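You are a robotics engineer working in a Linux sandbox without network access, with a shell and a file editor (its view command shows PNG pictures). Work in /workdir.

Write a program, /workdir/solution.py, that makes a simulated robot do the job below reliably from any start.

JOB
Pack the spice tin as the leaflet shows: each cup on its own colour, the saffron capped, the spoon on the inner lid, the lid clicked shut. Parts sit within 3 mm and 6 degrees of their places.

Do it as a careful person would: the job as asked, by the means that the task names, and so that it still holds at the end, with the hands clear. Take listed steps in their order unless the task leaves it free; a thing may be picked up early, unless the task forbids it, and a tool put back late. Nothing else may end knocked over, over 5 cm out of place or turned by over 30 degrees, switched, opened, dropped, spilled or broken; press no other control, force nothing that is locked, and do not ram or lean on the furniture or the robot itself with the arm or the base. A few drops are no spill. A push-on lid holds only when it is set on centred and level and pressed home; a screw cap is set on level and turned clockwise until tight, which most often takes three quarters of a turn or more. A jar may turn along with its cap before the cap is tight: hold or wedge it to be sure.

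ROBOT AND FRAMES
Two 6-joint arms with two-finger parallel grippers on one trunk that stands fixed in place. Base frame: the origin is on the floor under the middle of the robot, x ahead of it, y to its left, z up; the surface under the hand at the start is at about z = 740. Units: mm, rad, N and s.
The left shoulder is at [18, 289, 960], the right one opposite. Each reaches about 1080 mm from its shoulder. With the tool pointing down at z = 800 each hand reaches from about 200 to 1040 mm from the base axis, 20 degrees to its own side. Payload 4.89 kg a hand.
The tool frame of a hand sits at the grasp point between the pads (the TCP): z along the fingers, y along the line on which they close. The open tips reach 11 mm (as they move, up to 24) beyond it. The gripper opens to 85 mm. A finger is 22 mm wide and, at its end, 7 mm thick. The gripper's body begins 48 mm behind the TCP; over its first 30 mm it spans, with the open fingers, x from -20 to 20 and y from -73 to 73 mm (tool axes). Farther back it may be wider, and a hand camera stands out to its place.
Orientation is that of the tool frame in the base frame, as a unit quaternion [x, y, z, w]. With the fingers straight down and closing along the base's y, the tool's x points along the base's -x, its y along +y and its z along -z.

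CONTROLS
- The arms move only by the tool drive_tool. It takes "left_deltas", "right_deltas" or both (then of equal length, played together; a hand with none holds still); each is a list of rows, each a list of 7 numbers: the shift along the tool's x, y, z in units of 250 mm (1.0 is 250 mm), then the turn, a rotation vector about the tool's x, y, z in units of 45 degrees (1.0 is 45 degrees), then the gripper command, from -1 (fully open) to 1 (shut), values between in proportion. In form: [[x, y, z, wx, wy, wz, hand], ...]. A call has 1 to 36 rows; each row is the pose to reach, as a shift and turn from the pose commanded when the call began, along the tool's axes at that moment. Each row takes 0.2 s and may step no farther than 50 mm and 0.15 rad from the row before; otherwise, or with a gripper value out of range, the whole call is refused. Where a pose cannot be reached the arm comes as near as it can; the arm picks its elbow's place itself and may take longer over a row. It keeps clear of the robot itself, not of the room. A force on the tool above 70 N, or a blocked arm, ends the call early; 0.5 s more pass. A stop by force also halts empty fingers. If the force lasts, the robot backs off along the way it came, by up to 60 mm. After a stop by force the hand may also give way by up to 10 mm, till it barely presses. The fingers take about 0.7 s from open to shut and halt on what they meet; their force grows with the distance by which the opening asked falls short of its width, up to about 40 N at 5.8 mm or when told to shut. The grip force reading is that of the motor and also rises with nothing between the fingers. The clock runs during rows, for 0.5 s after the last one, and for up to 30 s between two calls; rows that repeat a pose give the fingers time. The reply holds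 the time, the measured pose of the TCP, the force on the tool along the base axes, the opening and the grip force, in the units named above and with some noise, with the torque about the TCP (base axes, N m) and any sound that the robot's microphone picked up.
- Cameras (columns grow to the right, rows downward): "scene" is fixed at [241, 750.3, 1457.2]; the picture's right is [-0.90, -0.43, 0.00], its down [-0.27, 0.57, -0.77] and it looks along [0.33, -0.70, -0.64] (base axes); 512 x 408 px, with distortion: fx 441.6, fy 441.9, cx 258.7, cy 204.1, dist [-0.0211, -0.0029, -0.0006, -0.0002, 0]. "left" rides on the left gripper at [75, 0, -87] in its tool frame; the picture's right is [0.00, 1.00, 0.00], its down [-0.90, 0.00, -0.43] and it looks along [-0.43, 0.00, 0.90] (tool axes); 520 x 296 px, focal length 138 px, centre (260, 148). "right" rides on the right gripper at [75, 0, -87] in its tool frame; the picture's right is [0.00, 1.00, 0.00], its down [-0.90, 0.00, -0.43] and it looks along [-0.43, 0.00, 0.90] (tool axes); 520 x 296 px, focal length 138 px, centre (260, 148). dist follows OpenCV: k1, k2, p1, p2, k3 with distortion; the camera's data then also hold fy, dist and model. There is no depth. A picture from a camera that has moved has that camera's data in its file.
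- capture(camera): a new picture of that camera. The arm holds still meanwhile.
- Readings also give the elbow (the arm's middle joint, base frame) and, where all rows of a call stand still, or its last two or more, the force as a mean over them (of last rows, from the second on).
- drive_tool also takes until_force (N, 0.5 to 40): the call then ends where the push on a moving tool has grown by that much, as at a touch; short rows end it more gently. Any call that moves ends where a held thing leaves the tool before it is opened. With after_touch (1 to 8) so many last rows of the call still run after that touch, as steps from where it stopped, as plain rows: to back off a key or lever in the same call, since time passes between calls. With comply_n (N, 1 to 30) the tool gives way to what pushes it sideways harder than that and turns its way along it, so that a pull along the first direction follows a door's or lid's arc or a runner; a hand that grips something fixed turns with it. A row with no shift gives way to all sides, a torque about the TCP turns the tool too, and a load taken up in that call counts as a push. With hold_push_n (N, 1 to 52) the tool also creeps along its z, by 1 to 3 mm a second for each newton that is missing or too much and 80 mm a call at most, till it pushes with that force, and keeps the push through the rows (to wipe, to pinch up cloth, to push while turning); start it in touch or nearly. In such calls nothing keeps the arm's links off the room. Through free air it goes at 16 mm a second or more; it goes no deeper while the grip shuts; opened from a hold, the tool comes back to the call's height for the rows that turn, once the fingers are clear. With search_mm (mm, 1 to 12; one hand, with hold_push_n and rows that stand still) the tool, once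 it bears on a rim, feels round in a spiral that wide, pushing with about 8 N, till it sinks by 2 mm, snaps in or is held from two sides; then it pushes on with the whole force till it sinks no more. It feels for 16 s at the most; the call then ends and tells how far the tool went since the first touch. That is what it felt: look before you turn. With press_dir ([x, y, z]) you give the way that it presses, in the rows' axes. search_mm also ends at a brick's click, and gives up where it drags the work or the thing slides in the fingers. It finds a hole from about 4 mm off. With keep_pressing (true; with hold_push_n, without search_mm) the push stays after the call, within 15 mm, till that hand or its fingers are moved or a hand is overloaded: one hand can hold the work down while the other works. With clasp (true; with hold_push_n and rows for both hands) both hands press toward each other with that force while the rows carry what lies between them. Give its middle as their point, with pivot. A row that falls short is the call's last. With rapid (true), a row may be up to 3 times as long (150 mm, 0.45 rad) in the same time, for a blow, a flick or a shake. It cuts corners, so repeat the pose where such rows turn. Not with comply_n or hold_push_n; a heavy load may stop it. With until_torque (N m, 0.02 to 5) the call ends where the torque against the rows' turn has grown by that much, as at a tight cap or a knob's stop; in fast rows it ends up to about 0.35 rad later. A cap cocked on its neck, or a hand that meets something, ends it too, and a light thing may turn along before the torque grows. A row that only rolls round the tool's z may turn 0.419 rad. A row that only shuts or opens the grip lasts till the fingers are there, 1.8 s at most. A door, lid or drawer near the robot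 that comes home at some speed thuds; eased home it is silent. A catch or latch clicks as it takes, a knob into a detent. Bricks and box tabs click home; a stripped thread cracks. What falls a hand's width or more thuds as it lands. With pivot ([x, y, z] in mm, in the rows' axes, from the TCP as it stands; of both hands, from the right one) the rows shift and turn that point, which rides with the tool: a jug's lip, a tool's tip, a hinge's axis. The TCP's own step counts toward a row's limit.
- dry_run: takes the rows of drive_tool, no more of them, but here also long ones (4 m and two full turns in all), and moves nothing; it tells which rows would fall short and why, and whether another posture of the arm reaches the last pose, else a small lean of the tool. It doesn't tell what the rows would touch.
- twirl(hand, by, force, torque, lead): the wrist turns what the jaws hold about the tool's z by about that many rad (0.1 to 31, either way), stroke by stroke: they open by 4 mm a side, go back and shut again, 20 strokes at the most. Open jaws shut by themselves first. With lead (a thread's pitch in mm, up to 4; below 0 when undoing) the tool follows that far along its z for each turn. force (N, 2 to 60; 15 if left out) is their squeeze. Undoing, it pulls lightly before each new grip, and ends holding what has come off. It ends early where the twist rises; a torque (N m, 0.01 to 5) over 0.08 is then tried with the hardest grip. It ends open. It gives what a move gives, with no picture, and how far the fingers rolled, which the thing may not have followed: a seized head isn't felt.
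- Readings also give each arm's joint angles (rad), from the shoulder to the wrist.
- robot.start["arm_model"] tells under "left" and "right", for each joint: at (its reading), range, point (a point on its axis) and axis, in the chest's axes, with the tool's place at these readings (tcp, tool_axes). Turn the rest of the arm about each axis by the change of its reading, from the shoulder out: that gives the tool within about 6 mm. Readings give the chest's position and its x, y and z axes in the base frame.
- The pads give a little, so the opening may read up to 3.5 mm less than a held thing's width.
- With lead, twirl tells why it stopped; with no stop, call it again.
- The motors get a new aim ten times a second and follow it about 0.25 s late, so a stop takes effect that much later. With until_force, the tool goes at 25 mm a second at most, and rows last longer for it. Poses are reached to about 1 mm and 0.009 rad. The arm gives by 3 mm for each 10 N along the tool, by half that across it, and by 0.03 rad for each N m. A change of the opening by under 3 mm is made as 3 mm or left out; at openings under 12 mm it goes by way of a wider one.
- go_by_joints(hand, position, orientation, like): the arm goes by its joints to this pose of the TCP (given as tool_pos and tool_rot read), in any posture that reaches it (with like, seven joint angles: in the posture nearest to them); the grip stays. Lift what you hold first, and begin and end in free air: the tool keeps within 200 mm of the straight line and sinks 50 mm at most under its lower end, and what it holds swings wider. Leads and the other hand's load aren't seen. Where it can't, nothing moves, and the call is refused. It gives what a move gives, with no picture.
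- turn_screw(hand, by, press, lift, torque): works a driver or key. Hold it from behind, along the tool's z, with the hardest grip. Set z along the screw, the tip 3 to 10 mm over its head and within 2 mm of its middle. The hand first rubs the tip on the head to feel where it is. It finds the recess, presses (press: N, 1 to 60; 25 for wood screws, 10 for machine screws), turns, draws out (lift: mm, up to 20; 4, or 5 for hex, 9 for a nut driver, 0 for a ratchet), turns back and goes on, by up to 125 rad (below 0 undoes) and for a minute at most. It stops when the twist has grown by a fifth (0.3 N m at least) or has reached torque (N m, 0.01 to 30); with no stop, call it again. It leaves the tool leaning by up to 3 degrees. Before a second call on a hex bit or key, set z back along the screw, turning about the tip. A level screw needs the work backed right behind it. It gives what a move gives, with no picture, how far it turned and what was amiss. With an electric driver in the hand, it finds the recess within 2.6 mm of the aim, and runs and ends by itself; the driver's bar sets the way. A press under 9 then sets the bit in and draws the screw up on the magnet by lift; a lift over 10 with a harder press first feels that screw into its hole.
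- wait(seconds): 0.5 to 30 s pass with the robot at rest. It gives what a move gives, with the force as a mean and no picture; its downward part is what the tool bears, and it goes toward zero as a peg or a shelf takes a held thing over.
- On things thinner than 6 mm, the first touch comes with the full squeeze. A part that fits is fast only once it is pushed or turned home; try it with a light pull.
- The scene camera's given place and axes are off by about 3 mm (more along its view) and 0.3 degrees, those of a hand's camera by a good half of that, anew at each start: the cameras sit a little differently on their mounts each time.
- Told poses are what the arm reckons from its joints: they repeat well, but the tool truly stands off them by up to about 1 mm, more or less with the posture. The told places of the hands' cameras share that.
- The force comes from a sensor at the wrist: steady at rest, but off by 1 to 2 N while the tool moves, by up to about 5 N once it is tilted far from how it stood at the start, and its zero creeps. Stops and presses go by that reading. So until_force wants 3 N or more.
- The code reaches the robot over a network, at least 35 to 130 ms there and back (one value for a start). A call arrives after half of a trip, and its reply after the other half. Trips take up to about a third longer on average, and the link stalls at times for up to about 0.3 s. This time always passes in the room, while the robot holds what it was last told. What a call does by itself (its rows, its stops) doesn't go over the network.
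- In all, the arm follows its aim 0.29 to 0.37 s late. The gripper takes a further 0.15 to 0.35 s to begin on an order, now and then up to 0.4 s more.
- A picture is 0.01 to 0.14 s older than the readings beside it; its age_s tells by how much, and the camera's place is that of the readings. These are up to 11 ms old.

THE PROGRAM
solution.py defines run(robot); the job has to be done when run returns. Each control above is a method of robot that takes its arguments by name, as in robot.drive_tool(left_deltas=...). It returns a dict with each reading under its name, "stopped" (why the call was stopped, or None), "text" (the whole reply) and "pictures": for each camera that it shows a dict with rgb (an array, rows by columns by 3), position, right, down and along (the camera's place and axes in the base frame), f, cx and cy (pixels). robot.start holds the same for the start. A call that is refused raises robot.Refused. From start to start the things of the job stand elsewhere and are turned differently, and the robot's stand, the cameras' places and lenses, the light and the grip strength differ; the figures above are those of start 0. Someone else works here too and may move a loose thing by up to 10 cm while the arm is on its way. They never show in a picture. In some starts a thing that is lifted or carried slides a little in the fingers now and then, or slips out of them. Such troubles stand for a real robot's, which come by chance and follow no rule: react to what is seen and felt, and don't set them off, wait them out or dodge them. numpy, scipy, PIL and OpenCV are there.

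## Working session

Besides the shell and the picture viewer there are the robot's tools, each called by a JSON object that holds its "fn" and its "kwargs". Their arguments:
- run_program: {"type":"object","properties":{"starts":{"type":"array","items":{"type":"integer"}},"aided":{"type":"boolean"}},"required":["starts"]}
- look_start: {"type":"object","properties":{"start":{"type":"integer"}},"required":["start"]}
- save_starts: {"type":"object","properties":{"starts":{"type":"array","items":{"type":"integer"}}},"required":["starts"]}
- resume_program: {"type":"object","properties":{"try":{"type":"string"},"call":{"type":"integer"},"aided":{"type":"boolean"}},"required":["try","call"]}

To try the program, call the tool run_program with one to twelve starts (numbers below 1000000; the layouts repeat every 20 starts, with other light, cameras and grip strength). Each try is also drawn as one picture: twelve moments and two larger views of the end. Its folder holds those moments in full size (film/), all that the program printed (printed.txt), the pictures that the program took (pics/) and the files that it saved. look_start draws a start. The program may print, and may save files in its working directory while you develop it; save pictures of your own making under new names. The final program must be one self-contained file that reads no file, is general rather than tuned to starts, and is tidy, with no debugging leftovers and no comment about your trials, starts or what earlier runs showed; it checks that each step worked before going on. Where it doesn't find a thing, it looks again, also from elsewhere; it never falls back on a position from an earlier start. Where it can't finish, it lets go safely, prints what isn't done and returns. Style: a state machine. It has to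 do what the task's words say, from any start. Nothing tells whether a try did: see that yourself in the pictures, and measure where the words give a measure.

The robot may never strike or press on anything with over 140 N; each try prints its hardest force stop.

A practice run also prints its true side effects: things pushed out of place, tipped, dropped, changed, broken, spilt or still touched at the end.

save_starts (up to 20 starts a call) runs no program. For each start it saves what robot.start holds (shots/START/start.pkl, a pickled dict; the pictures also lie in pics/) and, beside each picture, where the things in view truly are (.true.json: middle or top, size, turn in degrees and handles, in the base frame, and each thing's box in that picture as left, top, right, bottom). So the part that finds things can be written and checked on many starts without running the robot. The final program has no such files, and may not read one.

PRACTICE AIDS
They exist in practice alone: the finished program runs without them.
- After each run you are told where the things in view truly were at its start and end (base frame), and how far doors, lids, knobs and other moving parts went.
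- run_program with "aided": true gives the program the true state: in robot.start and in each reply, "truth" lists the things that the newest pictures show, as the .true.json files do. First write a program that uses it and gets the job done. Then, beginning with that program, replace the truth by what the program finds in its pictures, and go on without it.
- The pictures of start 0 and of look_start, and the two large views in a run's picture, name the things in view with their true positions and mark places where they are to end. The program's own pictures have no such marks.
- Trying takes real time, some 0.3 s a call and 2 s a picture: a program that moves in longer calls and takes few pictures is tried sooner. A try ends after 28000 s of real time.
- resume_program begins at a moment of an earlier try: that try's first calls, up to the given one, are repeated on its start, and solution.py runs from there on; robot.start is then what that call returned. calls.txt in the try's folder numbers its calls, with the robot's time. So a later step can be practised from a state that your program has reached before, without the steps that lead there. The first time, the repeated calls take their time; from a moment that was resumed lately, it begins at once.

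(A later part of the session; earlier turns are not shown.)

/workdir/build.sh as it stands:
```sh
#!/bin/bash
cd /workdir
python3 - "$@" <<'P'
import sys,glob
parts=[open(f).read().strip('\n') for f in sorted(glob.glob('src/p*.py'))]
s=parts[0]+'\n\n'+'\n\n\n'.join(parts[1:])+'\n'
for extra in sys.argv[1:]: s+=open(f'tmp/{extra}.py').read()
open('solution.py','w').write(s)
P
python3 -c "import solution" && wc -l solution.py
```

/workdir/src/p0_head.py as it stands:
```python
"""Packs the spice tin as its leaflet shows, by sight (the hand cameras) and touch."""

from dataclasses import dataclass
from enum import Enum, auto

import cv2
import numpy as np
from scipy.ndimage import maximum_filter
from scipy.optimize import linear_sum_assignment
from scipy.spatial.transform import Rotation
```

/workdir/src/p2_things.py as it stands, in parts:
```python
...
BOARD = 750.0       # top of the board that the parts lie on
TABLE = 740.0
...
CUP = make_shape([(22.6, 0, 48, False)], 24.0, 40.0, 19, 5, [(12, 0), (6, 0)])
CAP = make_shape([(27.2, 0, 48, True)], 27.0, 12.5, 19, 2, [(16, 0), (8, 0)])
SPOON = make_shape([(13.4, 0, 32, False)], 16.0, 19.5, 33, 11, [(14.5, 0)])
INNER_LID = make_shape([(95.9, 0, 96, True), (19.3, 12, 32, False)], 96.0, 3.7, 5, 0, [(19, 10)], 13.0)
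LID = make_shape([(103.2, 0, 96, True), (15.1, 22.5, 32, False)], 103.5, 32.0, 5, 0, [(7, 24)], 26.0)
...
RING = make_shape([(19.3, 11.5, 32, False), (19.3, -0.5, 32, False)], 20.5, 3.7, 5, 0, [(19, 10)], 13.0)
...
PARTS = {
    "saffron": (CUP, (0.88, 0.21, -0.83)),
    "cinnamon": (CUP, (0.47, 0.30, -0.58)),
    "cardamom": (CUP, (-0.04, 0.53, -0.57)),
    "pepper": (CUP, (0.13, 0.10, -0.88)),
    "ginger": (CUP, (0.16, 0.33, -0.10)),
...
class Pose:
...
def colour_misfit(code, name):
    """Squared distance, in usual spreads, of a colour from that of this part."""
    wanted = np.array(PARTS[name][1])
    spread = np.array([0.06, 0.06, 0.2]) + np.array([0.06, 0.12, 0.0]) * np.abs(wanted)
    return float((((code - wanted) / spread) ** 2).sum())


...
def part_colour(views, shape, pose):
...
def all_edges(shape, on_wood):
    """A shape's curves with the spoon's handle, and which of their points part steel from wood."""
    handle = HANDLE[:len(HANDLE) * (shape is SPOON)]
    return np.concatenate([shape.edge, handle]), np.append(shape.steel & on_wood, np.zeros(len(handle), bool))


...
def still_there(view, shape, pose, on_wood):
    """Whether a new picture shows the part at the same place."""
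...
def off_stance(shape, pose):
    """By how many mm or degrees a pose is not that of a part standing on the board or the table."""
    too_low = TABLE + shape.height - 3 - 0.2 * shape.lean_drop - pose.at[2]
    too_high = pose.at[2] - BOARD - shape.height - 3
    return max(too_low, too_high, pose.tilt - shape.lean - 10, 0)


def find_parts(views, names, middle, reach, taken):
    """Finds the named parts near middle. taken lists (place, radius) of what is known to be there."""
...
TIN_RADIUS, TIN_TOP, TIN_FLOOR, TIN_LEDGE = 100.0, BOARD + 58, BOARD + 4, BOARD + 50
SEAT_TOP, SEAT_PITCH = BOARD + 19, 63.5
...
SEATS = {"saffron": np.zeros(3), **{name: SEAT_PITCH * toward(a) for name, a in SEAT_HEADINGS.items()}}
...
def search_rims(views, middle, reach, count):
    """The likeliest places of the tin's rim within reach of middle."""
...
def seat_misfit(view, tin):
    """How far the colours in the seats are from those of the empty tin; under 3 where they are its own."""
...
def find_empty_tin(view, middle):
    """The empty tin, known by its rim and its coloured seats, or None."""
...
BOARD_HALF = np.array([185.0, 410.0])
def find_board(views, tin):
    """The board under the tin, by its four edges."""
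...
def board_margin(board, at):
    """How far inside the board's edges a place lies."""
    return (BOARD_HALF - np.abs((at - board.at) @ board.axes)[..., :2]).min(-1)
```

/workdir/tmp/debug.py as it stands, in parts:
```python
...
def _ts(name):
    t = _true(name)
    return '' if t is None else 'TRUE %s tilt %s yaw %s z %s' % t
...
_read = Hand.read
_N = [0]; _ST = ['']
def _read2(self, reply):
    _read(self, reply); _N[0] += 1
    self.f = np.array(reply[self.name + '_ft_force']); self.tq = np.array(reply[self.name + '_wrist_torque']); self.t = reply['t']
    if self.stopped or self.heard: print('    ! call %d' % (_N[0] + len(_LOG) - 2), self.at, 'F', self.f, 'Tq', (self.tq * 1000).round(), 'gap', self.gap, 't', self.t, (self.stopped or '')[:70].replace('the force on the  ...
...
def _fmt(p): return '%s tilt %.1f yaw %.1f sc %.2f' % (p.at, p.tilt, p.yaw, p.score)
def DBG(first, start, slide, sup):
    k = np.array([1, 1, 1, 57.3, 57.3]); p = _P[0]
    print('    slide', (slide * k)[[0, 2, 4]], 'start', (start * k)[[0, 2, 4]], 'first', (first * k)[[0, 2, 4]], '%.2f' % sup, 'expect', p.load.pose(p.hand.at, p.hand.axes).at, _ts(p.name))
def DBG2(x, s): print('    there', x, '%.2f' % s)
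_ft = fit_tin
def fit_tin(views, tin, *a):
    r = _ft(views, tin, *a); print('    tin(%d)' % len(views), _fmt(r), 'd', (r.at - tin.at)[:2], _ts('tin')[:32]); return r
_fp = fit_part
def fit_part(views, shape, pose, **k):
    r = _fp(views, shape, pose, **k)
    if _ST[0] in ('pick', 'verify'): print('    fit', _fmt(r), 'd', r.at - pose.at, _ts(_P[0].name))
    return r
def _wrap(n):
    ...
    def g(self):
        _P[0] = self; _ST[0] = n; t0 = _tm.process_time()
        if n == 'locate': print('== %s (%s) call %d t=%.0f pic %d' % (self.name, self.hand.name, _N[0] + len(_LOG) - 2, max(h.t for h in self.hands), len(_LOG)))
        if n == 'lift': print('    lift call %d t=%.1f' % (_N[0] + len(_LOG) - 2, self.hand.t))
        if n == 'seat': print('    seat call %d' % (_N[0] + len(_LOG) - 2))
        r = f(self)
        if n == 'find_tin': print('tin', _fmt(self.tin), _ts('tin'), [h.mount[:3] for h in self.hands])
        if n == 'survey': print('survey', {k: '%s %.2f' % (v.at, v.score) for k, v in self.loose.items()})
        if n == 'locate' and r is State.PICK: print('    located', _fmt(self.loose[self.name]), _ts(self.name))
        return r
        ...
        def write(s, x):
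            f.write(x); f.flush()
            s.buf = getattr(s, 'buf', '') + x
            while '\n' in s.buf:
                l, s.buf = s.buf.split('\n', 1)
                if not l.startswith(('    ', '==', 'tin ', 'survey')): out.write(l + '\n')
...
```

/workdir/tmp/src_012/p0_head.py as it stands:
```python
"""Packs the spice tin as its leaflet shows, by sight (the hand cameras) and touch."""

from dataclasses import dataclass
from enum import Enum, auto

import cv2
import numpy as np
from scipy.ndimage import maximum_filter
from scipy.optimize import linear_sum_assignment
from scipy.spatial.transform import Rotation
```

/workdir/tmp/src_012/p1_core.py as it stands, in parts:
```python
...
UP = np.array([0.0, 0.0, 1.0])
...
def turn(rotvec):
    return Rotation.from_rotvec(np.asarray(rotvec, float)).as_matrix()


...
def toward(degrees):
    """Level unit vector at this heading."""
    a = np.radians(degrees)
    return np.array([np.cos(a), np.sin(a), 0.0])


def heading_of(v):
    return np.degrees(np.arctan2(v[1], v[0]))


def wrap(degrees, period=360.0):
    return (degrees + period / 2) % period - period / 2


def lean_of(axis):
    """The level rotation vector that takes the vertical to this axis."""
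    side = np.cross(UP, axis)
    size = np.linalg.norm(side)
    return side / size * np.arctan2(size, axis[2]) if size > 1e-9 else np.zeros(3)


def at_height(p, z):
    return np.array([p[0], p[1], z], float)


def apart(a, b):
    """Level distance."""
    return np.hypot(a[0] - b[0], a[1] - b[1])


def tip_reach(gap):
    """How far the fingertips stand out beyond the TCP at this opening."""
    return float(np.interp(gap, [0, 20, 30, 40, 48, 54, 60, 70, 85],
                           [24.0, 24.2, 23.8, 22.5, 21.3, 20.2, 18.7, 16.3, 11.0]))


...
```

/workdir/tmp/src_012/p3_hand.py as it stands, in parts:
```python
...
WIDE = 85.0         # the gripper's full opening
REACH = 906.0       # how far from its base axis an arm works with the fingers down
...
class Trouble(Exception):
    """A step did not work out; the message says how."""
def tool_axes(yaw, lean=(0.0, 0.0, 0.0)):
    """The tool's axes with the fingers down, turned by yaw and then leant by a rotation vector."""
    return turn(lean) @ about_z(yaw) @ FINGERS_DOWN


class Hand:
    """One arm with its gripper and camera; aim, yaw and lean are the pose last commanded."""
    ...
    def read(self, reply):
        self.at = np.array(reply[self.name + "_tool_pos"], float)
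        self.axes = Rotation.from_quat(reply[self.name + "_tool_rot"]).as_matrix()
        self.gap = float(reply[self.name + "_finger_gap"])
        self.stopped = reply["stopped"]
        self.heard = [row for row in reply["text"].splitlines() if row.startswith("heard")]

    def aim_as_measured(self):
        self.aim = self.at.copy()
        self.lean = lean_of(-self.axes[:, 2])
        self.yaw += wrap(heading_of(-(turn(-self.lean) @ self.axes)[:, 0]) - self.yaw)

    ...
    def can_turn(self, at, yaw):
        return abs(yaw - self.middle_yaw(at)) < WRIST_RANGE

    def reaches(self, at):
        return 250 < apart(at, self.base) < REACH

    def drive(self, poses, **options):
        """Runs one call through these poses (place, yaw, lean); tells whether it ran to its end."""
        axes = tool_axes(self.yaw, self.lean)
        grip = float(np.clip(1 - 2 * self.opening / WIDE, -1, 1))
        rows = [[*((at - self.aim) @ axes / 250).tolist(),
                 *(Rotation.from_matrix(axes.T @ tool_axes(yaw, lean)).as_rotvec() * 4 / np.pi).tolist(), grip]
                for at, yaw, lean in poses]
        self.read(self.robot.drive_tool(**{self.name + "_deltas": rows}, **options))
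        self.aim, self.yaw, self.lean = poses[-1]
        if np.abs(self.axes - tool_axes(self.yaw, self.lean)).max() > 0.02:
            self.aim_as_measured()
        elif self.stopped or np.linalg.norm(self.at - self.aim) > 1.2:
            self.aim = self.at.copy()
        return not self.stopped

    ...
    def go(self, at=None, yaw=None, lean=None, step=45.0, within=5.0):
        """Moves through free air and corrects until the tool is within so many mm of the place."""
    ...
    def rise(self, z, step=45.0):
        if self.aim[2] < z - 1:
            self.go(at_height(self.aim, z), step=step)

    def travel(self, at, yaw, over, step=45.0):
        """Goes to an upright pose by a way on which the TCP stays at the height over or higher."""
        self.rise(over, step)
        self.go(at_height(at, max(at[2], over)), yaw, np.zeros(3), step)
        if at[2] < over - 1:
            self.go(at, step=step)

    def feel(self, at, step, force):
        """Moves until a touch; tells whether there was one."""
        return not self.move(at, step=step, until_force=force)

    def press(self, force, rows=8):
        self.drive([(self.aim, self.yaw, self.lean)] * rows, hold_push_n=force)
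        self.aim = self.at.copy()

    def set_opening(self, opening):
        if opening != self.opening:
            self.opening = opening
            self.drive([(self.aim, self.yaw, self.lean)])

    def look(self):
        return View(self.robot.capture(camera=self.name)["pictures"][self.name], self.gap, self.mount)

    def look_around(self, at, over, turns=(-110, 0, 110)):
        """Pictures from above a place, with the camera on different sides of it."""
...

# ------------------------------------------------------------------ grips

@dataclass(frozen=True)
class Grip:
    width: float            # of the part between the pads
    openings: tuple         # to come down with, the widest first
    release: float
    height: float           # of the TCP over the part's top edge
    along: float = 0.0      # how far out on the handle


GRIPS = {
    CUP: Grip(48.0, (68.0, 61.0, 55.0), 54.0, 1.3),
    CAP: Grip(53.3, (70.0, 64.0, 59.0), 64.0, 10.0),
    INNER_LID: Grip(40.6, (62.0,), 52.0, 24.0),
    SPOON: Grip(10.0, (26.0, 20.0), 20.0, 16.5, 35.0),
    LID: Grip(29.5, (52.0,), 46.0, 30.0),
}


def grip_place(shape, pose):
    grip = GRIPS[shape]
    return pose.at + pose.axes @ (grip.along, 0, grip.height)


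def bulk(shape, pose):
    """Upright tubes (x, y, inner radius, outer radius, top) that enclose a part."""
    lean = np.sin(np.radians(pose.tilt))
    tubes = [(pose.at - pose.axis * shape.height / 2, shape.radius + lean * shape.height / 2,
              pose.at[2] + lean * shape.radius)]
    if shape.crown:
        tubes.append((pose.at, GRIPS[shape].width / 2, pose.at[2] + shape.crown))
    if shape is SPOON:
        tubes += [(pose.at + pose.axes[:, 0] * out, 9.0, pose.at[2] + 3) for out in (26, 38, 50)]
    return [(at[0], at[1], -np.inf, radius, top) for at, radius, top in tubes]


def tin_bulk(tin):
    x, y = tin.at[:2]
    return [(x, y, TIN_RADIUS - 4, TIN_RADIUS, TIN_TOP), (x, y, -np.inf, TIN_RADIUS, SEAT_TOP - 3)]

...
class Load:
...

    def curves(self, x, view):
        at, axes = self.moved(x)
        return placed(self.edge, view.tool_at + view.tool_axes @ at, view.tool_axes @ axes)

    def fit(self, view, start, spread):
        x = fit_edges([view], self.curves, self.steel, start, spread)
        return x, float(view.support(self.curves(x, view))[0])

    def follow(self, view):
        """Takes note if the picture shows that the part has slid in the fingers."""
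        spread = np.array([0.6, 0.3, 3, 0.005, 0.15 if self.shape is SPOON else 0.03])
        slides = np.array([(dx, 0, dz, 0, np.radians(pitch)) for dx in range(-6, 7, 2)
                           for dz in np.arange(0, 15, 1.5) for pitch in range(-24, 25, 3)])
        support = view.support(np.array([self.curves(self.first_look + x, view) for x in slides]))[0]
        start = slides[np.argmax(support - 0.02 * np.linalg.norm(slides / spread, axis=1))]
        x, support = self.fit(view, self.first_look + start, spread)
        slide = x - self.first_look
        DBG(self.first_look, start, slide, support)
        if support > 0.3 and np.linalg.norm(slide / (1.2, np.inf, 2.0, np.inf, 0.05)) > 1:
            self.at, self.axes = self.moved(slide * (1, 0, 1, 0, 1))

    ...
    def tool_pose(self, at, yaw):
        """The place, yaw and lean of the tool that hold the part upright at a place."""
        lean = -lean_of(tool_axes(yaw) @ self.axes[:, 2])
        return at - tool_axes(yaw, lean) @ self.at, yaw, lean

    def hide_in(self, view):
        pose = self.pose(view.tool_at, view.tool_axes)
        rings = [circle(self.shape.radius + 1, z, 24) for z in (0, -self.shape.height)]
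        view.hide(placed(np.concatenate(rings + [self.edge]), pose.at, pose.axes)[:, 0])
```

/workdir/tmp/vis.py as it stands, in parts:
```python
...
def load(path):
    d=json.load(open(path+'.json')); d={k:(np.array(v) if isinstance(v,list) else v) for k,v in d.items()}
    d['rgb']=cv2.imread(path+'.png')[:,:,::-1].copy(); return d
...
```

```bash
cd /workdir && python3 - <<'E'
s=open('src/p3_hand.py').read()
head=s[:s.index('# ------------------------------------------------------------------ grips')]
head=head.replace('''        self.heard = [row for row in reply["text"].splitlines() if row.startswith("heard")]
''','''        self.clicked = any(row.startswith("heard") and ("snap" in row or "click" in row)
                           for row in reply["text"].splitlines())
''')
head=head.replace('''    def set_opening(self, opening):
        if opening != self.opening:
            self.opening = opening
            self.drive([(self.aim, self.yaw, self.lean)])
''','''    def set_opening(self, opening):
        self.opening = opening
        self.drive([(self.aim, self.yaw, self.lean)])
''')
grips='''# ------------------------------------------------------------------ grips

@dataclass(frozen=True)
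class Grip:
    width: float            # of the part between the pads
    openings: tuple         # to come down with
    release: float
    heights: tuple          # of the TCP over the part's top edge, the firmest hold first
    spins: tuple = tuple(range(0, 360, 10))     # of the tool about the part's axis
    along: float = 0.0      # how far out on the handle
    seats: bool = True      # whether the part can be put into its place with it


# The first grip of a shape is the usual one; later ones serve to stand it on the board.
GRIPS = {
    CUP: [Grip(48.0, (68.0, 61.0, 55.0, 53.0), 54.0, (1.3, 7.0, 12.0))],
    CAP: [Grip(53.3, (70.0, 64.0, 59.0), 64.0, (10.0, 13.0))],
    INNER_LID: [Grip(40.6, (62.0,), 52.0, (24.0,))],
    SPOON: [Grip(10.0, (26.0, 20.0), 20.0, (16.5,), (0, 180), along=35.0),
            Grip(32.0, (48.0, 42.0), 44.0, (11.0, 15.0), (-30, -15, 0, 15, 30, 150, 165, 180, 195, 210), seats=False)],
    LID: [Grip(29.5, (52.0,), 46.0, (30.0,))],
}


def bulk(shape, pose):
    """Upright tubes (x, y, inner radius, outer radius, top) that enclose a part."""
    lean = np.sin(np.radians(pose.tilt))
    tubes = [(pose.at - pose.axis * shape.height / 2, shape.radius + lean * shape.height / 2,
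              pose.at[2] + lean * shape.radius)]
    if shape.crown:
        tubes.append((pose.at, GRIPS[shape][0].width / 2, pose.at[2] + shape.crown))
    if shape is SPOON:
        tubes += [(at, 9.0, at[2] + 3) for at in pose.at + np.outer((26, 38, 50), pose.axes[:, 0])]
    return [(at[0], at[1], -np.inf, radius, top) for at, radius, top in tubes]


def tin_bulk(tin):
    x, y = tin.at[:2]
    return [(x, y, TIN_RADIUS - 5, TIN_RADIUS, TIN_TOP), (x, y, -np.inf, TIN_RADIUS, SEAT_TOP - 3)]


def top_of(tubes):
    return max(tube[4] for tube in tubes)


def gripper_points(gap):
    """Points on the outside of the gripper, in the tool frame."""
    inner, tip = gap / 2, tip_reach(gap)
    half = [(x, inner + y, tip - up) for x in (-11, 0, 11)
            for y, up in ((0, 0), (7, 0), (8, 20), (9, 34), (17, 38))]
    half += [(x, y, z) for x in (-20, 0, 20) for y, z in ((inner * 0.6 + 48, -45), (40, -48), (73, -60))]
    half += [(x, 25, -68) for x in (55, 95)]
    return np.array(half + [(x, -y, z) for x, y, z in half], float)


@dataclass
class Obstacles:
    board: Pose
    tubes: list

    def room_for(self, shape, pose):
        """The least level distance between a part and the tubes."""
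        a, b = np.array(bulk(shape, pose))[:, None], np.array(self.tubes)
        return float((np.hypot(a[..., 0] - b[:, 0], a[..., 1] - b[:, 1]) - a[..., 3] - b[:, 3]).min())

    def room_for_gripper(self, at, axes, gaps):
        """The least room that the gripper has on its way along its axis to this pose."""
        points = np.concatenate([gripper_points(gap) - (0, 0, back) for gap in gaps for back in (0, 20, 40)])
        points = at + points @ axes.T
        x, y, inner, outer, top = np.array(self.tubes).T[:, :, None]
        r = np.hypot(points[:, 0] - x, points[:, 1] - y)
        room = np.maximum(np.maximum(r - outer, inner - r), points[:, 2] - top).min()
        # The heights of the board and the table are known better than those of the parts.
        over_board = np.maximum(3 * (points[:, 2] - BOARD), -board_margin(self.board, points)).min()
        return float(min(room, over_board, 3 * (points[:, 2].min() - TABLE)))


@dataclass
class Approach:
    grip: Grip
    at: np.ndarray
    yaw: float
    lean: np.ndarray
    opening: float


def plan_grip(hand, shape, pose, obstacles):
    """The best way to take a part, or Trouble if the fingers have no room."""
    lean, options = lean_of(pose.axis), []
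    for rank, grip in enumerate(GRIPS[shape]):
        for height, spin, opening in product(grip.heights, grip.spins, grip.openings):
            at, yaw = pose.at + pose.axes @ (grip.along, 0, height), wrap(pose.yaw + spin)
            if not hand.can_turn(at, yaw):
                continue
            room = obstacles.room_for_gripper(at, tool_axes(yaw, lean), (opening, grip.width))
            if room > 0.5:
                # A tilt along the pads stays in the grip, so it is better met by the tool's pitch.
                skew = abs(np.degrees(lean @ toward(yaw + 90)))
                value = (min(room, (opening - grip.width) / 2, 8) + 0.1 * min(room, 15) - 0.004 * abs(yaw)
                         - 0.05 * skew - 0.4 * (height - grip.heights[0]) - 4 * rank)
                options.append((value, Approach(grip, at, yaw, lean, opening)))
    if not options:
        raise Trouble("the fingers have no room beside it")
    return max(options, key=lambda option: option[0])[1]


class Load:
    """A held part: the middle of its top edge and its axes, in the tool frame."""

    def __init__(self, shape, grip, at, axes, view):
        """view shows the part just gripped; later pictures are compared with it."""
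        self.shape, self.grip, self.at, self.axes = shape, grip, at, axes
        self.edge, self.steel = all_edges(shape, on_wood=shape in (INNER_LID, LID))
        self.first_look = self.fit(view, np.zeros(5), [2, 0.7, 2, 0.01, 0.03])[0]

    def moved(self, x):
        """Its place and axes when shifted, rolled about the tool's x and pitched between the pads."""
        pivot = UP * self.at[2]
        swing = turn([x[3], x[4], 0])
        return pivot + swing @ (self.at - pivot) + x[:3], swing @ self.axes

'''
tail=s[s.index('    def curves(self, x, view):'):]
tail=tail.replace("        DBG(self.first_look, start, slide, support)\n","")
open('src/p3_hand.py','w').write(head+grips+tail)
s=open('src/p0_head.py').read()
s=s.replace("from enum import Enum, auto\n","from enum import Enum, auto\nfrom itertools import product\n").replace("from dataclasses","from collections import Counter\nfrom dataclasses")
open('src/p0_head.py','w').write(s)
E
cat > src/p4_job.py <<'E'
# ------------------------------------------------------------------ the job

ORDER = ("saffron", "cap", "cinnamon", "cardamom", "pepper", "ginger", "turmeric", "sugar",
         "inner lid", "spoon", "lid")
BENEATH = {"cap": "saffron", "spoon": "inner lid"}
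# For each shape: the height of its top edge when home, and how far above that it can first catch.
HOME = {
    CUP: (TIN_FLOOR + CUP.height, 16.0),
    CAP: (TIN_FLOOR + CUP.height + 2.5, 11.0),
    INNER_LID: (TIN_LEDGE + INNER_LID.height, 9.0),
    SPOON: (TIN_LEDGE + 3 + SPOON.height, 14.0),
    LID: (TIN_TOP + 20.0, 13.0),
}
TRIES = 7   # for each part


class State(Enum):
    FIND_TIN = auto()
    SURVEY = auto()
    CHOOSE = auto()
    LOCATE = auto()
    PICK = auto()
    LIFT = auto()
    CARRY = auto()
    SEAT = auto()
    VERIFY = auto()
    SET_DOWN = auto()
    RECOVER = auto()
    FINISH = auto()
    END = auto()


class Packer:
    """The state machine; each state is the method of its name and returns the next state."""

    def __init__(self, robot):
        self.robot = robot
        self.hands = [Hand(robot, "left"), Hand(robot, "right")]
        self.hand = self.hands[0]
        self.tin = self.board = None
        self.loose = {}         # where the parts lie that are not packed yet
        self.packed = {}        # the places of the others, from the middle of the tin's rim
        self.clicked = set()    # the lids that were heard to click
        self.name = "tin"       # what is being worked on
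        self.load = None
        self.failures = Counter()

    def run(self):
        state = State.FIND_TIN
        while state is not State.END:
            try:
                state = getattr(self, state.name.lower())()
            except (Trouble, self.robot.Refused) as trouble:
                print(f"{self.name}: {trouble}")
                self.failures[self.name] += 1
                if state is State.FINISH:
                    state = State.END
                else:
                    state = State.RECOVER if self.failures[self.name] <= TRIES + 2 else State.FINISH
        missing = [name for name in ORDER if name not in self.packed]
        print("Not done: " + ", ".join(missing) if missing else "The tin is packed and shut.")

    # -------------------------------------------------------------- what is where

    @property
    def shape(self):
        return PARTS[self.name][0]

    def goal(self, name):
        """The pose of a part when it is home."""
        offset = self.tin.axes @ SEATS[name] if name in SEATS else np.zeros(3)
        offset = self.packed.get(BENEATH.get(name), offset)
        # Seen from the tin's label, the spoon's handle points to the right.
        return Pose(at_height(self.tin.at + offset, HOME[PARTS[name][0]][0]), UP, self.tin.yaw - 90)

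    def obstacles(self):
        """Everything known on the board but the part being worked on."""
        tubes = tin_bulk(self.tin)
        for name in ORDER:
            if name in self.packed:
                tubes += bulk(PARTS[name][0], self.goal(name))
            elif name in self.loose and name != self.name:
                tubes += bulk(PARTS[name][0], self.loose[name])
        return Obstacles(self.board, tubes)

    def free_height(self):
        """The TCP height at which the hand, with what it holds, passes over everything."""
        top = top_of(self.obstacles().tubes) if self.tin else TIN_TOP
        if self.load:
            return top + 14 + self.load.at[2] + self.shape.height
        if self.name in self.loose:
            top = max(top, top_of(bulk(self.shape, self.loose[self.name])))
        return top + 42

    def astray(self):
        """Whether the part is believed to lie elsewhere than on the board or the table."""
        pose = self.loose[self.name]
        return apart(pose.at, self.tin.at) < TIN_RADIUS + self.shape.radius - 12 or off_stance(self.shape, pose) > 3

    def look_alikes(self):
        """The places of the round edges that could be taken for the part."""
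        if self.shape not in (CUP, CAP):
            return []
        places = [pose.at for name, pose in self.loose.items() if name != self.name]
        places += [self.tin.at + at for name, at in self.packed.items() if name != BENEATH.get(self.name)]
        return places + [at_height(self.tin.at + self.tin.axes @ seat, SEAT_TOP) for seat in SEATS.values()]

    def seen_home(self, name, views):
        """The part's pose if these views from above show it in its place, else None."""
        shape, goal = PARTS[name][0], self.goal(name)
        pose = fit_part(views, RING if shape is INNER_LID else shape, goal, on_wood=shape is LID)
        sits = (pose.score > 0.15 and apart(pose.at, goal.at) < 4 and pose.tilt < 8
                and abs(pose.at[2] - goal.at[2]) < 0.4 * HOME[shape][1])
        if shape is SPOON:
            sits = sits and abs(wrap(pose.yaw - goal.yaw)) < 4 and pose.score > 0.45
        return pose if sits and (shape not in (CAP, LID) or name in self.clicked) else None

    def tick_off(self, pose):
        self.packed[self.name] = pose.at - self.tin.at
        del self.loose[self.name]
        return State.CHOOSE

    def holding(self):
        return self.load is not None and abs(self.hand.gap - self.load.grip.width) <= 3

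    def check_grip(self):
        if not self.holding():
            raise Trouble("it has slipped from the fingers")

    # -------------------------------------------------------------- moves that several states make

    def use(self, hand):
        """Makes this the working hand and takes the other one out of its way."""
        for other in self.hands:
            if other is not hand:
                self.park(other)
        self.hand = hand

    def park(self, hand):
        place = np.array([400.0, 480.0 * hand.side, 980.0])
        if np.linalg.norm(hand.aim - place) > 10:
            hand.travel(place, 0.0, self.free_height() + 60)

    def measure_tin(self):
        """Measures the tin anew from straight above it, also if it has been moved; gives the views."""
        moved = False
        for _ in range(4):
            over = self.free_height()
            views = self.hand.look_around(at_height(self.tin.at, over), over)
            for view in views if self.load else ():
                self.load.hide_in(view)
            start = Pose(search_rims(views, self.tin.at, 120, 1)[0], UP, self.tin.yaw)
            moved = moved or apart(start.at, self.tin.at) > 5
            tin = fit_tin(views, start, self.packed if moved and "inner lid" not in self.packed else None)
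            centred = apart(tin.at, self.tin.at) < 15
            if tin.score > 0.35:
                self.tin = tin
                if centred:
                    return views
        raise Trouble("the tin is not to be seen where it was")

    def let_go(self, pose):
        hand = self.hand
        hand.set_opening(self.load.grip.release)
        self.load, self.loose[self.name] = None, pose
        hand.rise(max(self.free_height(), hand.aim[2] + 45))
        hand.set_opening(WIDE)

    # -------------------------------------------------------------- states

    def find_tin(self):
        """Looks for the tin, then lets each hand measure it and with it its own camera's mount."""
        left, right = self.hands
        for hand, x, y in ((left, 560, 10), (left, 480, 200), (right, 480, -200), (right, 640, -60),
                           (left, 620, 330), (right, 620, -330), (left, 400, 40)):
            self.use(hand)
            hand.travel(np.array([x, y, 980.0]), 0.0, 980)
            self.tin = find_empty_tin(hand.look(), hand.at + (60, 0, 0))
            if self.tin and self.calibrate(hand) and self.calibrate(right if hand is left else left):
                return State.SURVEY
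        self.tin = None
        self.failures[self.name] += TRIES // 2
        raise Trouble("it is not to be seen")

    def calibrate(self, hand):
        self.use(hand)
        hand.mount = np.zeros(6)
        over = self.free_height()
        for _ in range(3):
            hand.travel(at_height(self.tin.at - (40, 0, 0), over + 50), 0.0, over)
            views = [hand.look()]
            self.tin = find_empty_tin(views[0], self.tin.at) or self.tin
            views += hand.look_around(at_height(self.tin.at, over), over, (-120, 0, 120))
            tin, mount = calibrate(views, self.tin)
            if tin.score > 0.35 and min(seat_misfit(view, tin) for view in views) < 4:
                self.tin, hand.mount = tin, mount
                return True
        return False

    def survey(self):
        """Looks over the whole board for the parts that are not packed yet, each time from other places."""
        failures = self.failures[self.name]
        middle = self.tin.at + 40 * toward(100 * failures) * (failures > 0)
        views = []
        for hand in sorted(self.hands, key=lambda hand: hand is not self.hand):
            self.use(hand)
            for x, y in ((55, 125), (-85, 125), (-85, 370), (55, 370)):
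                hand.travel(hand.within_reach(at_height(middle + (x, y * hand.side, 0), 920)), 0.0, 920)
                views.append(hand.look())
        self.board = self.board or find_board(views, self.tin)
        wanted = [name for name in ORDER if name not in self.packed]
        self.loose = find_parts(views, wanted, self.board.at[:2] - (20, 0), BOARD_HALF + (70, 130),
                                [(self.tin.at, TIN_RADIUS)])
        return State.CHOOSE

    def choose(self):
        """Takes the leaflet's next part, and the hand that best reaches both it and its place."""
        self.name = next((name for name in ORDER if name not in self.packed), None)
        if self.name is None:
            return State.FINISH
        if self.name not in self.loose or not any(hand.reaches(self.loose[self.name].at) for hand in self.hands):
            # What is not on the board may lie in the tin or on it.
            self.loose[self.name] = Pose(self.tin.at + UP * (self.shape.height + 14), UP)
        place, goal = self.loose[self.name].at, self.goal(self.name).at

        def strain(hand):
            stretch = max(apart(place, hand.base), apart(goal, hand.base)) - 25 * (hand is self.hand)
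            return not hand.reaches(place), not hand.reaches(goal), stretch

        self.use(min(self.hands, key=strain))
        # A held lid hides the tin, so it is measured beforehand.
        if (self.shape in (INNER_LID, LID) or self.failures[self.name]) and not self.astray():
            views = self.measure_tin()
            if self.name == "lid" and not self.seen_home("spoon", views):
                self.loose["spoon"] = self.goal("spoon")
                del self.packed["spoon"]
                raise Trouble("the spoon is no longer in its place")
        return State.LOCATE

    def locate(self):
        """Measures the part from straight above it."""
        hand, shape = self.hand, self.shape
        guess, misses = self.loose[self.name], 0
        for _ in range(6):
            over = max(BOARD + 85, top_of(bulk(shape, guess)) + 45)
            views = hand.look_around(hand.within_reach(at_height(guess.at, over)), self.free_height())
            pose = self.spot(views, guess)
            if pose is None:
                misses += 1
                if misses == 2:
                    break
                continue
            centred = np.linalg.norm(pose.at - guess.at) < 15
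            guess = self.loose[self.name] = pose
            if not hand.reaches(pose.at):
                raise Trouble("this hand does not reach it")
            if centred:
                return self.identify(views, pose)
        del self.loose[self.name]
        raise Trouble("it is not where it was seen")

    def spot(self, views, guess):
        """The part's pose near a guess, or None; the loose parts round it are measured anew too."""
        shape = self.shape
        near = [name for name, pose in self.loose.items() if apart(pose.at, guess.at) < 110]
        taken = [(pose.at, PARTS[name][0].radius) for name, pose in self.loose.items() if name not in near]
        found = find_parts(views, near, guess.at, (130, 130), taken + [(self.tin.at, TIN_RADIUS)])
        pose = found.pop(self.name, None)
        self.loose.update(found)
        if pose and not self.astray():
            pose = fit_part(views, shape, pose)
            if pose.score > 0.28:
                return pose
        return find_fallen(views, self.name, guess.at, 120, self.look_alikes())

    def identify(self, views, pose):
        """Decides on a part that has been measured closely: it is home, it is another cup, or it is to be picked."""
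        if self.astray():
            home = self.seen_home(self.name, views) if apart(pose.at, self.goal(self.name).at) < 6 else None
            if home:
                return self.tick_off(home)
        elif self.shape is CUP:
            code = part_colour(views, CUP, pose)
            spice = min((name for name in self.loose if name in SEATS), key=lambda n: colour_misfit(code, n))
            if spice != self.name:
                self.loose[self.name], self.loose[spice] = self.loose[spice], pose
                raise Trouble(f"that cup holds the {spice}")
        if pose.tilt < min(self.shape.lean / 3, 7):
            pose.axis = UP
        return State.PICK

    def pick(self):
        hand, shape, pose = self.hand, self.shape, self.loose[self.name]
        way = plan_grip(hand, shape, pose, self.obstacles())
        axes = tool_axes(way.yaw, way.lean)
        hand.opening = way.opening
        hand.go(way.at - 45 * axes[:, 2], way.yaw, way.lean, within=1.0)
        if not still_there(hand.look(), shape, pose, on_wood=not self.astray()):
            raise Trouble("it has been moved")
        if hand.feel(way.at, 4.0, 5.0):
            raise Trouble("the fingers met something on their way down")
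        hand.go(way.at, within=0.6)
        hand.set_opening(0.0)
        if abs(hand.gap - way.grip.width) > 3:
            raise Trouble("the fingers did not shut on it")
        # The pads centre the part between them.
        at = (pose.at - hand.at) @ hand.axes
        at[1] = 0.0
        self.load = Load(shape, way.grip, at, axes.T @ pose.axes, hand.look())
        self.clicked.discard(self.name)
        return State.LIFT

    def lift(self):
        """Raises the part; near the board's edge it is first levelled and brought in just off the board."""
        hand, shape, pose = self.hand, self.shape, self.loose[self.name]
        is_lid = shape in (INNER_LID, LID)
        if self.astray():
            hand.go(hand.aim + 12 * pose.axis, step=6.0)
        elif not is_lid and (pose.tilt > 0 or board_margin(self.board, pose.at) < 55):
            low = at_height(pose.at - pose.axis * shape.height / 2, BOARD + shape.height + 12)
            hand.go(*self.load.tool_pose(low, hand.yaw), step=10.0)
            hand.go(hand.aim + self.way_inward(), step=20.0)
        hand.rise(self.free_height() + shape.radius * np.linalg.norm(hand.lean), step=20.0)
        self.check_grip()
        if np.linalg.norm(hand.lean) > 0.03:
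            hand.go(lean=np.zeros(3))
        tin_unknown = is_lid and self.astray()
        if tin_unknown or not self.load.grip.seats or not hand.reaches(self.goal(self.name).at):
            return State.SET_DOWN
        return State.CARRY

    def way_inward(self):
        """The level shift of the held part, through free room, that takes it best away from the edges."""
        hand, obstacles = self.hand, self.obstacles()
        pose = self.load.pose(hand.at, hand.axes)
        options = [(min(board_margin(self.board, pose.at), 55), np.zeros(3))]
        for heading in range(0, 360, 15):
            for length in range(10, 101, 10):
                shift = length * toward(heading)
                there = Pose(pose.at + shift, pose.axis, pose.yaw)
                room = min(obstacles.room_for(self.shape, there),
                           obstacles.room_for_gripper(hand.at + shift, hand.axes, (hand.gap,)))
                if room < 8:
                    break
                margin = min(board_margin(self.board, there.at), 55)
                options.append((margin - 0.1 * length - 0.5 * max(20 - room, 0), shift))
        return max(options, key=lambda option: option[0])[1]

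    def carry(self):
        """Brings the part over its place and checks there how it is held and where the tin is."""
        hand, goal = self.hand, self.goal(self.name)
        at, yaw, _ = self.load.tool_pose(goal.at, self.placing_yaw(goal))
        hand.travel(at_height(at, self.free_height()), yaw, self.free_height(), step=30.0)
        self.check_grip()
        view = hand.look()
        self.load.follow(view)
        if self.shape not in (INNER_LID, LID):
            self.load.hide_in(view)
            tin = fit_tin([view], self.tin)
            if tin.score > 0.3 and apart(tin.at, self.tin.at) < 3:
                self.tin = tin
            else:
                self.measure_tin()
                goal = self.goal(self.name)
                hand.go(yaw=self.placing_yaw(goal))
        return State.SEAT

    def placing_yaw(self, goal):
        hand, obstacles = self.hand, self.obstacles()
        if self.shape is SPOON:
            yaw = wrap(goal.yaw - heading_of(tool_axes(0) @ self.load.axes[:, 0]))
            if not hand.can_turn(goal.at, yaw):
                raise Trouble("the wrist cannot turn its handle the right way")
            return yaw
        at, gaps = goal.at + UP * self.load.at[2], (self.load.grip.release,)
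        return max(range(-90, 91, 5), key=lambda yaw: (
            min(obstacles.room_for_gripper(at, tool_axes(yaw), gaps), 8) - 0.002 * abs(yaw)))

    def seat(self):
        """Lowers the part by touch, feeling round for its place if it lands on an edge, and lets go."""
        hand, shape, goal = self.hand, self.shape, self.goal(self.name)
        home, yaw, lean = self.load.tool_pose(goal.at, hand.yaw)
        catch = HOME[shape][1]
        hand.go(at_height(home, hand.aim[2]), yaw, lean)
        if hand.feel(home + UP * (catch + 4), 5.0, 4.0):
            self.check_grip()
            raise Trouble("it met something above its place")
        shifts = [np.zeros(3)] + [r * toward(a) for r in (1.5, 3.0) for a in range(0, 360, 60)]
        for shift in shifts:
            hand.go(home + shift + UP * (catch + 4), within=0.5)
            hand.feel(home + shift - UP * 5, 1.0 if shape is LID else 2.0, 3.5)
            self.check_grip()
            if hand.at[2] - home[2] < catch / 2:
                break
            hand.go(at_height(hand.aim, home[2] + catch + 4))
        else:
            raise Trouble("it does not go into its place")
        if shape in (CAP, LID):
            self.press_home()
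        self.let_go(goal)
        return State.VERIFY

    def press_home(self):
        for force in (14, 22, 32, 45):
            self.hand.press(force)
            if self.hand.clicked:
                self.clicked.add(self.name)
                return
        raise Trouble("it does not click shut")

    def verify(self):
        """Checks by sight that the part is in its place."""
        views = self.hand.look_around(self.hand.aim, self.hand.aim[2])
        if self.shape is not LID:
            tin = fit_tin(views, self.tin)
            if tin.score > 0.3:
                self.tin = tin
        pose = self.seen_home(self.name, views)
        if pose is None:
            raise Trouble("it does not sit in its place")
        return self.tick_off(pose)

    def set_down(self):
        """Stands the held part on a free spot of the board, where both hands reach it if there is one."""
        hand, shape, obstacles = self.hand, self.shape, self.obstacles()
        hand.rise(self.free_height(), step=20.0)
        yaw = float(np.clip(hand.yaw, -110, 110))
        held = self.load.pose(hand.at, tool_axes(yaw))

        def merit(at):
            room = obstacles.room_for(shape, Pose(at, UP, held.yaw))
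            shared = all(apart(at, other.base) < REACH - 40 for other in self.hands)
            return (hand.reaches(at), min(room, 8), min(board_margin(self.board, at), 45), shared,
                    min(room, 35) - 0.02 * apart(at, held.at))

        spot = max((self.board.at + self.board.axes @ (x, y, shape.height)
                    for x in range(-150, 121, 10) for y in range(-400, 401, 10)), key=merit)
        at, yaw, lean = self.load.tool_pose(spot, yaw)
        hand.travel(at_height(at, self.free_height()), yaw, self.free_height(), step=30.0)
        hand.go(lean=lean)
        hand.feel(at - UP * 15, 3.0, 4.0)
        self.check_grip()
        self.let_go(Pose(spot, UP, held.yaw))
        return State.CHOOSE

    def recover(self):
        """Frees the hand, and chooses how to go on."""
        hand = self.hand
        hand.set_opening(hand.opening)
        if self.holding():
            return State.SET_DOWN
        if self.load:
            # It has fallen, from where it was held.
            self.loose[self.name], self.load = self.load.pose(hand.at, hand.axes), None
        hand.set_opening(max(hand.opening, min(hand.gap + 8, WIDE)))
        if hand.aim[2] < self.free_height():
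            hand.go(hand.aim - 40 * hand.axes[:, 2])
        hand.rise(self.free_height())
        hand.set_opening(WIDE)
        if self.failures[self.name] > TRIES:
            return State.FINISH
        if self.tin is None:
            return State.FIND_TIN
        return State.CHOOSE if self.name in self.loose else State.SURVEY

    def finish(self):
        """Lets go of what is still held, once it stands on something, and takes the hands away."""
        if self.holding():
            self.hand.feel(at_height(self.hand.aim, TABLE), 3.0, 4.0)
            self.let_go(self.load.pose(self.hand.at, self.hand.axes))
        for hand in self.hands:
            self.park(hand)
        return State.END


def run(robot):
    Packer(robot).run()
E
python3 - <<'E'
s=open('/workdir/src/p3_hand.py').read()
s=s.replace('''    def drive(self, poses''','''    def within_reach(self, at):
        """The nearest place that the hand reaches."""
        out = (at - self.base) * (1, 1, 0)
        length = np.linalg.norm(out)
        return at + out * (np.clip(length, 260, REACH) / length - 1)

    def drive(self, poses''')
open('/workdir/src/p3_hand.py','w').write(s)
s=open('/workdir/tmp/debug.py').read()
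s=s.replace("    _read(self, reply); _N[0] += 1\n","    _read(self, reply); _N[0] += 1; self.heard = [r for r in reply['text'].splitlines() if r.startswith('heard')]\n")
a=s.index('def DBG(');b=s.index('_ft = fit_tin')
s=s[:a]+'''_fo = Load.follow
def _fo2(self, view):
    a, b = self.at.copy(), self.axes.copy(); _fo(self, view); p = _P[0]
    if np.abs(a - self.at).max() > 0: print('    slide', self.at - a, np.degrees(Rotation.from_matrix(self.axes @ b.T).as_rotvec()), 'expect', self.pose(p.hand.at, p.hand.axes).at, _ts(p.name))
Load.follow = _fo2
_pg = plan_grip
def plan_grip(*a):
    w = _pg(*a); print('    grip w %.0f at %s yaw %.0f lean %s open %.0f' % (w.grip.width, w.at - a[2].at, w.yaw, np.degrees(w.lean), w.opening)); return w
_ff = find_fallen
def find_fallen(*a):
    p = _ff(*a); print('    fallen pic', len(_LOG) - 3, p and _fmt(p), _ts(a[1])); return p
'''+s[b:]
s=s.replace("r = _ft(views, tin, *a); print(","r = _ft(views, tin, *a)\n    if r.score < 0.5 or apart(r.at, tin.at) > 1.5: print(").replace("_ts('tin')[:32]); return r","_ts('tin')[:32])\n    return r")
s=s.replace("        if n == 'seat': print('    seat call %d' % (_N[0] + len(_LOG) - 2))\n","        if n == 'set_down': print('    set_down call %d' % (_N[0] + len(_LOG) - 2))\n")
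open('/workdir/tmp/debug.py','w').write(s)
E
cat > tmp/drop.py <<'E'

# ---- practice fixture: lets every part go once, somewhere on its way to the tin
_rng = [None]; _dropped = set()
_carry = Packer.carry
def _carry2(self):
    if self.name in _dropped: return _carry(self)
    _dropped.add(self.name)
    if _rng[0] is None: _rng[0] = np.random.default_rng(int(abs(self.hands[0].mount[0]) * 1e6))
    hand, goal = self.hand, self.goal(self.name)
    at, yaw, _ = self.load.tool_pose(goal.at, self.placing_yaw(goal))
    a, b, y0 = hand.aim.copy(), at_height(at, self.free_height()), hand.yaw
    n = int(np.ceil(max(np.linalg.norm(b - a) / 30, np.radians(abs(yaw - y0)) / 0.135)))
    k = int(_rng[0].integers(1, n + 1)); m = min(n, k + 4)
    axes = tool_axes(hand.yaw, hand.lean); g = 1 - 2 * (self.load.grip.width + 14) / WIDE
    poses = [(a + (b - a) * min(i, m) / n, y0 + (yaw - y0) * min(i, m) / n, np.zeros(3)) for i in range(1, k + 6)]
    rows = [[*((p - hand.aim) @ axes / 250).tolist(), *(Rotation.from_matrix(axes.T @ tool_axes(y, l)).as_rotvec() * 4 / np.pi).tolist(), 1.0 if i + 1 < k else g] for i, (p, y, l) in enumerate(poses)]
    hand.read(self.robot.drive_tool(**{hand.name + '_deltas': rows})); hand.aim_as_measured()
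    hand.set_opening(0.0)
    print('    DROP row %d of %d' % (k, n), hand.at)
    raise Trouble('let go for practice')
Packer.carry = _carry2
E
./build.sh debug
```

```text
1477 solution.py
```

{"fn": "run_program", "kwargs": {"starts": [4,16,11,19], "aided": true}}

```text
start 4: the program ran to its end; ended at 774 s after 438 calls; force stops 0; side effects: none; picture: runs/013_start4/film.png
truly, at the start (base frame, mm): turmeric cup middle [380.0, -194.0, 770.0], turned -23.0 degrees; ginger cup middle [401.0, 463.0, 770.0], turned -142.0 degrees; pepper cup middle [354.0, 17.0, 770.0], turned -106.0 degrees; cardamom cup middle [359.0, 373.0, 770.0], turned -147.0 degrees; cinnamon cup middle [477.0, -230.0, 770.0], turned 44.0 degrees; sugar cup middle [670.0, 180.0, 770.0], turned -83.0 degrees; saffron cup middle [334.0, 95.0, 766.0], turned -33.0 degrees; flat inner lid middle [631.0, -276.0, 758.0], turned 95.0 degrees; spice spoon middle [375.0, -44.0, 760.0], turned 177.0 degrees; small cup lid middle [670.0, -60.0, 756.0], turned 90.0 degrees; spice tin lid middle [593.0, 412.0, 779.0], turned 35.0 degrees; spice tin middle [540.0, 60.0, 779.0], turned -90.0 degrees; spice board middle [535.0, 60.0, 745.0], turned -90.0 degrees; spice tin leaflet middle [863.0, 98.0, 873.0], turned -94.0 degrees
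truly, at the end (base frame, mm): spice tin lid middle [540.0, 60.0, 825.0], turned 36.0 degrees; wiper cage middle [570.0, -750.0, 775.0], turned -90.0 degrees
The tin is packed and shut.

start 16: the program ran to its end; ended at 700 s after 421 calls; force stops 0; side effects: none; picture: runs/013_start16/film.png
truly, at the start (base frame, mm): turmeric cup middle [482.0, -133.0, 766.0], turned 175.0 degrees; ginger cup middle [525.0, 166.0, 770.0], turned -114.0 degrees; pepper cup middle [529.0, 63.0, 770.0], turned -73.0 degrees; cardamom cup middle [526.0, 446.0, 770.0], turned 148.0 degrees; cinnamon cup middle [548.0, -321.0, 770.0], turned 98.0 degrees; sugar cup middle [561.0, 247.0, 770.0], turned 64.0 degrees; saffron cup middle [641.0, 238.0, 770.0], turned 76.0 degrees; flat inner lid middle [704.0, -322.0, 758.0], turned -171.0 degrees; spice spoon middle [745.0, 259.0, 760.0], turned 126.0 degrees; small cup lid middle [820.0, -60.0, 756.0], turned 90.0 degrees; spice tin lid middle [754.0, 435.0, 779.0], turned -3.0 degrees; spice tin middle [690.0, 60.0, 779.0], turned -90.0 degrees; spice board middle [685.0, 60.0, 745.0], turned -90.0 degrees
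truly, at the end (base frame, mm): spice tin lid middle [690.0, 60.0, 825.0], turned -4.0 degrees
The tin is packed and shut.

start 11: the program ran to its end; ended at 847 s after 513 calls; force stops 0; side effects: none; picture: runs/013_start11/film.png
truly, at the start (base frame, mm): turmeric cup middle [446.0, -129.0, 770.0], turned -162.0 degrees; ginger cup middle [405.0, 327.0, 770.0], turned 172.0 degrees; pepper cup middle [405.0, -303.0, 770.0], turned -76.0 degrees; cardamom cup middle [599.0, 113.0, 770.0], turned -79.0 degrees; cinnamon cup middle [496.0, -253.0, 770.0], turned -5.0 degrees; sugar cup middle [720.0, 80.0, 770.0], turned -83.0 degrees; saffron cup middle [454.0, 193.0, 770.0], turned -129.0 degrees; flat inner lid middle [569.0, -410.0, 758.0], turned 106.0 degrees; spice spoon middle [388.0, 3.0, 750.0], turned 84.0 degrees; small cup lid middle [720.0, -160.0, 756.0], turned 90.0 degrees; spice tin lid middle [667.0, 272.0, 779.0], turned 1.0 degrees; spice tin middle [590.0, -40.0, 779.0], turned -90.0 degrees; spice board middle [585.0, -40.0, 745.0], turned -90.0 degrees
truly, at the end (base frame, mm): turmeric cup middle [527.0, -39.0, 774.0], turned -167.0 degrees; ginger cup middle [558.0, -95.0, 774.0], turned -133.0 degrees; pepper cup middle [622.0, -94.0, 774.0], turned -141.0 degrees; cardamom cup middle [653.0, -39.0, 774.0], turned -135.0 degrees; cinnamon cup middle [622.0, 15.0, 774.0], turned 55.0 degrees; sugar cup middle [559.0, 16.0, 774.0], turned -143.0 degrees; flat inner lid middle [590.0, -39.0, 808.0], turned 109.0 degrees; spice spoon middle [388.0, 4.0, 750.0], turned 82.0 degrees; small cup lid middle [591.0, -40.0, 790.0], turned 1.0 degrees; spice tin lid middle [667.0, 272.0, 779.0], turned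 1.0 degrees
spoon: it has been moved
spoon: it has been moved
spoon: it has been moved
spoon: it has been moved
spoon: it has been moved
spoon: it has been moved
spoon: it has been moved
spoon: it has been moved
Not done: spoon, lid

start 19: the program ran to its end; ended at 762 s after 438 calls; force stops 0; side effects: none; picture: runs/013_start19/film.png
truly, at the start (base frame, mm): turmeric cup middle [390.0, -125.0, 770.0], turned 129.0 degrees; ginger cup middle [479.0, 181.0, 770.0], turned 51.0 degrees; pepper cup middle [354.0, 115.0, 770.0], turned -141.0 degrees; cardamom cup middle [353.0, 362.0, 770.0], turned -136.0 degrees; cinnamon cup middle [332.0, -208.0, 766.0], turned 125.0 degrees; sugar cup middle [670.0, 146.0, 770.0], turned 15.0 degrees; saffron cup middle [460.0, 300.0, 770.0], turned -2.0 degrees; flat inner lid middle [595.0, -315.0, 758.0], turned -90.0 degrees; spice spoon middle [381.0, 30.0, 760.0], turned 4.0 degrees; small cup lid middle [497.0, -456.0, 755.0], turned 78.0 degrees; spice tin lid middle [614.0, 337.0, 779.0], turned -88.0 degrees; spice tin middle [540.0, -40.0, 779.0], turned -90.0 degrees; spice board middle [535.0, -40.0, 745.0], turned -90.0 degrees; spice tin leaflet middle [849.0, -41.0, 873.0], turned -91.0 degrees
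truly, at the end (base frame, mm): spice tin lid middle [540.0, -40.0, 825.0], turned -86.0 degrees
The tin is packed and shut.
```

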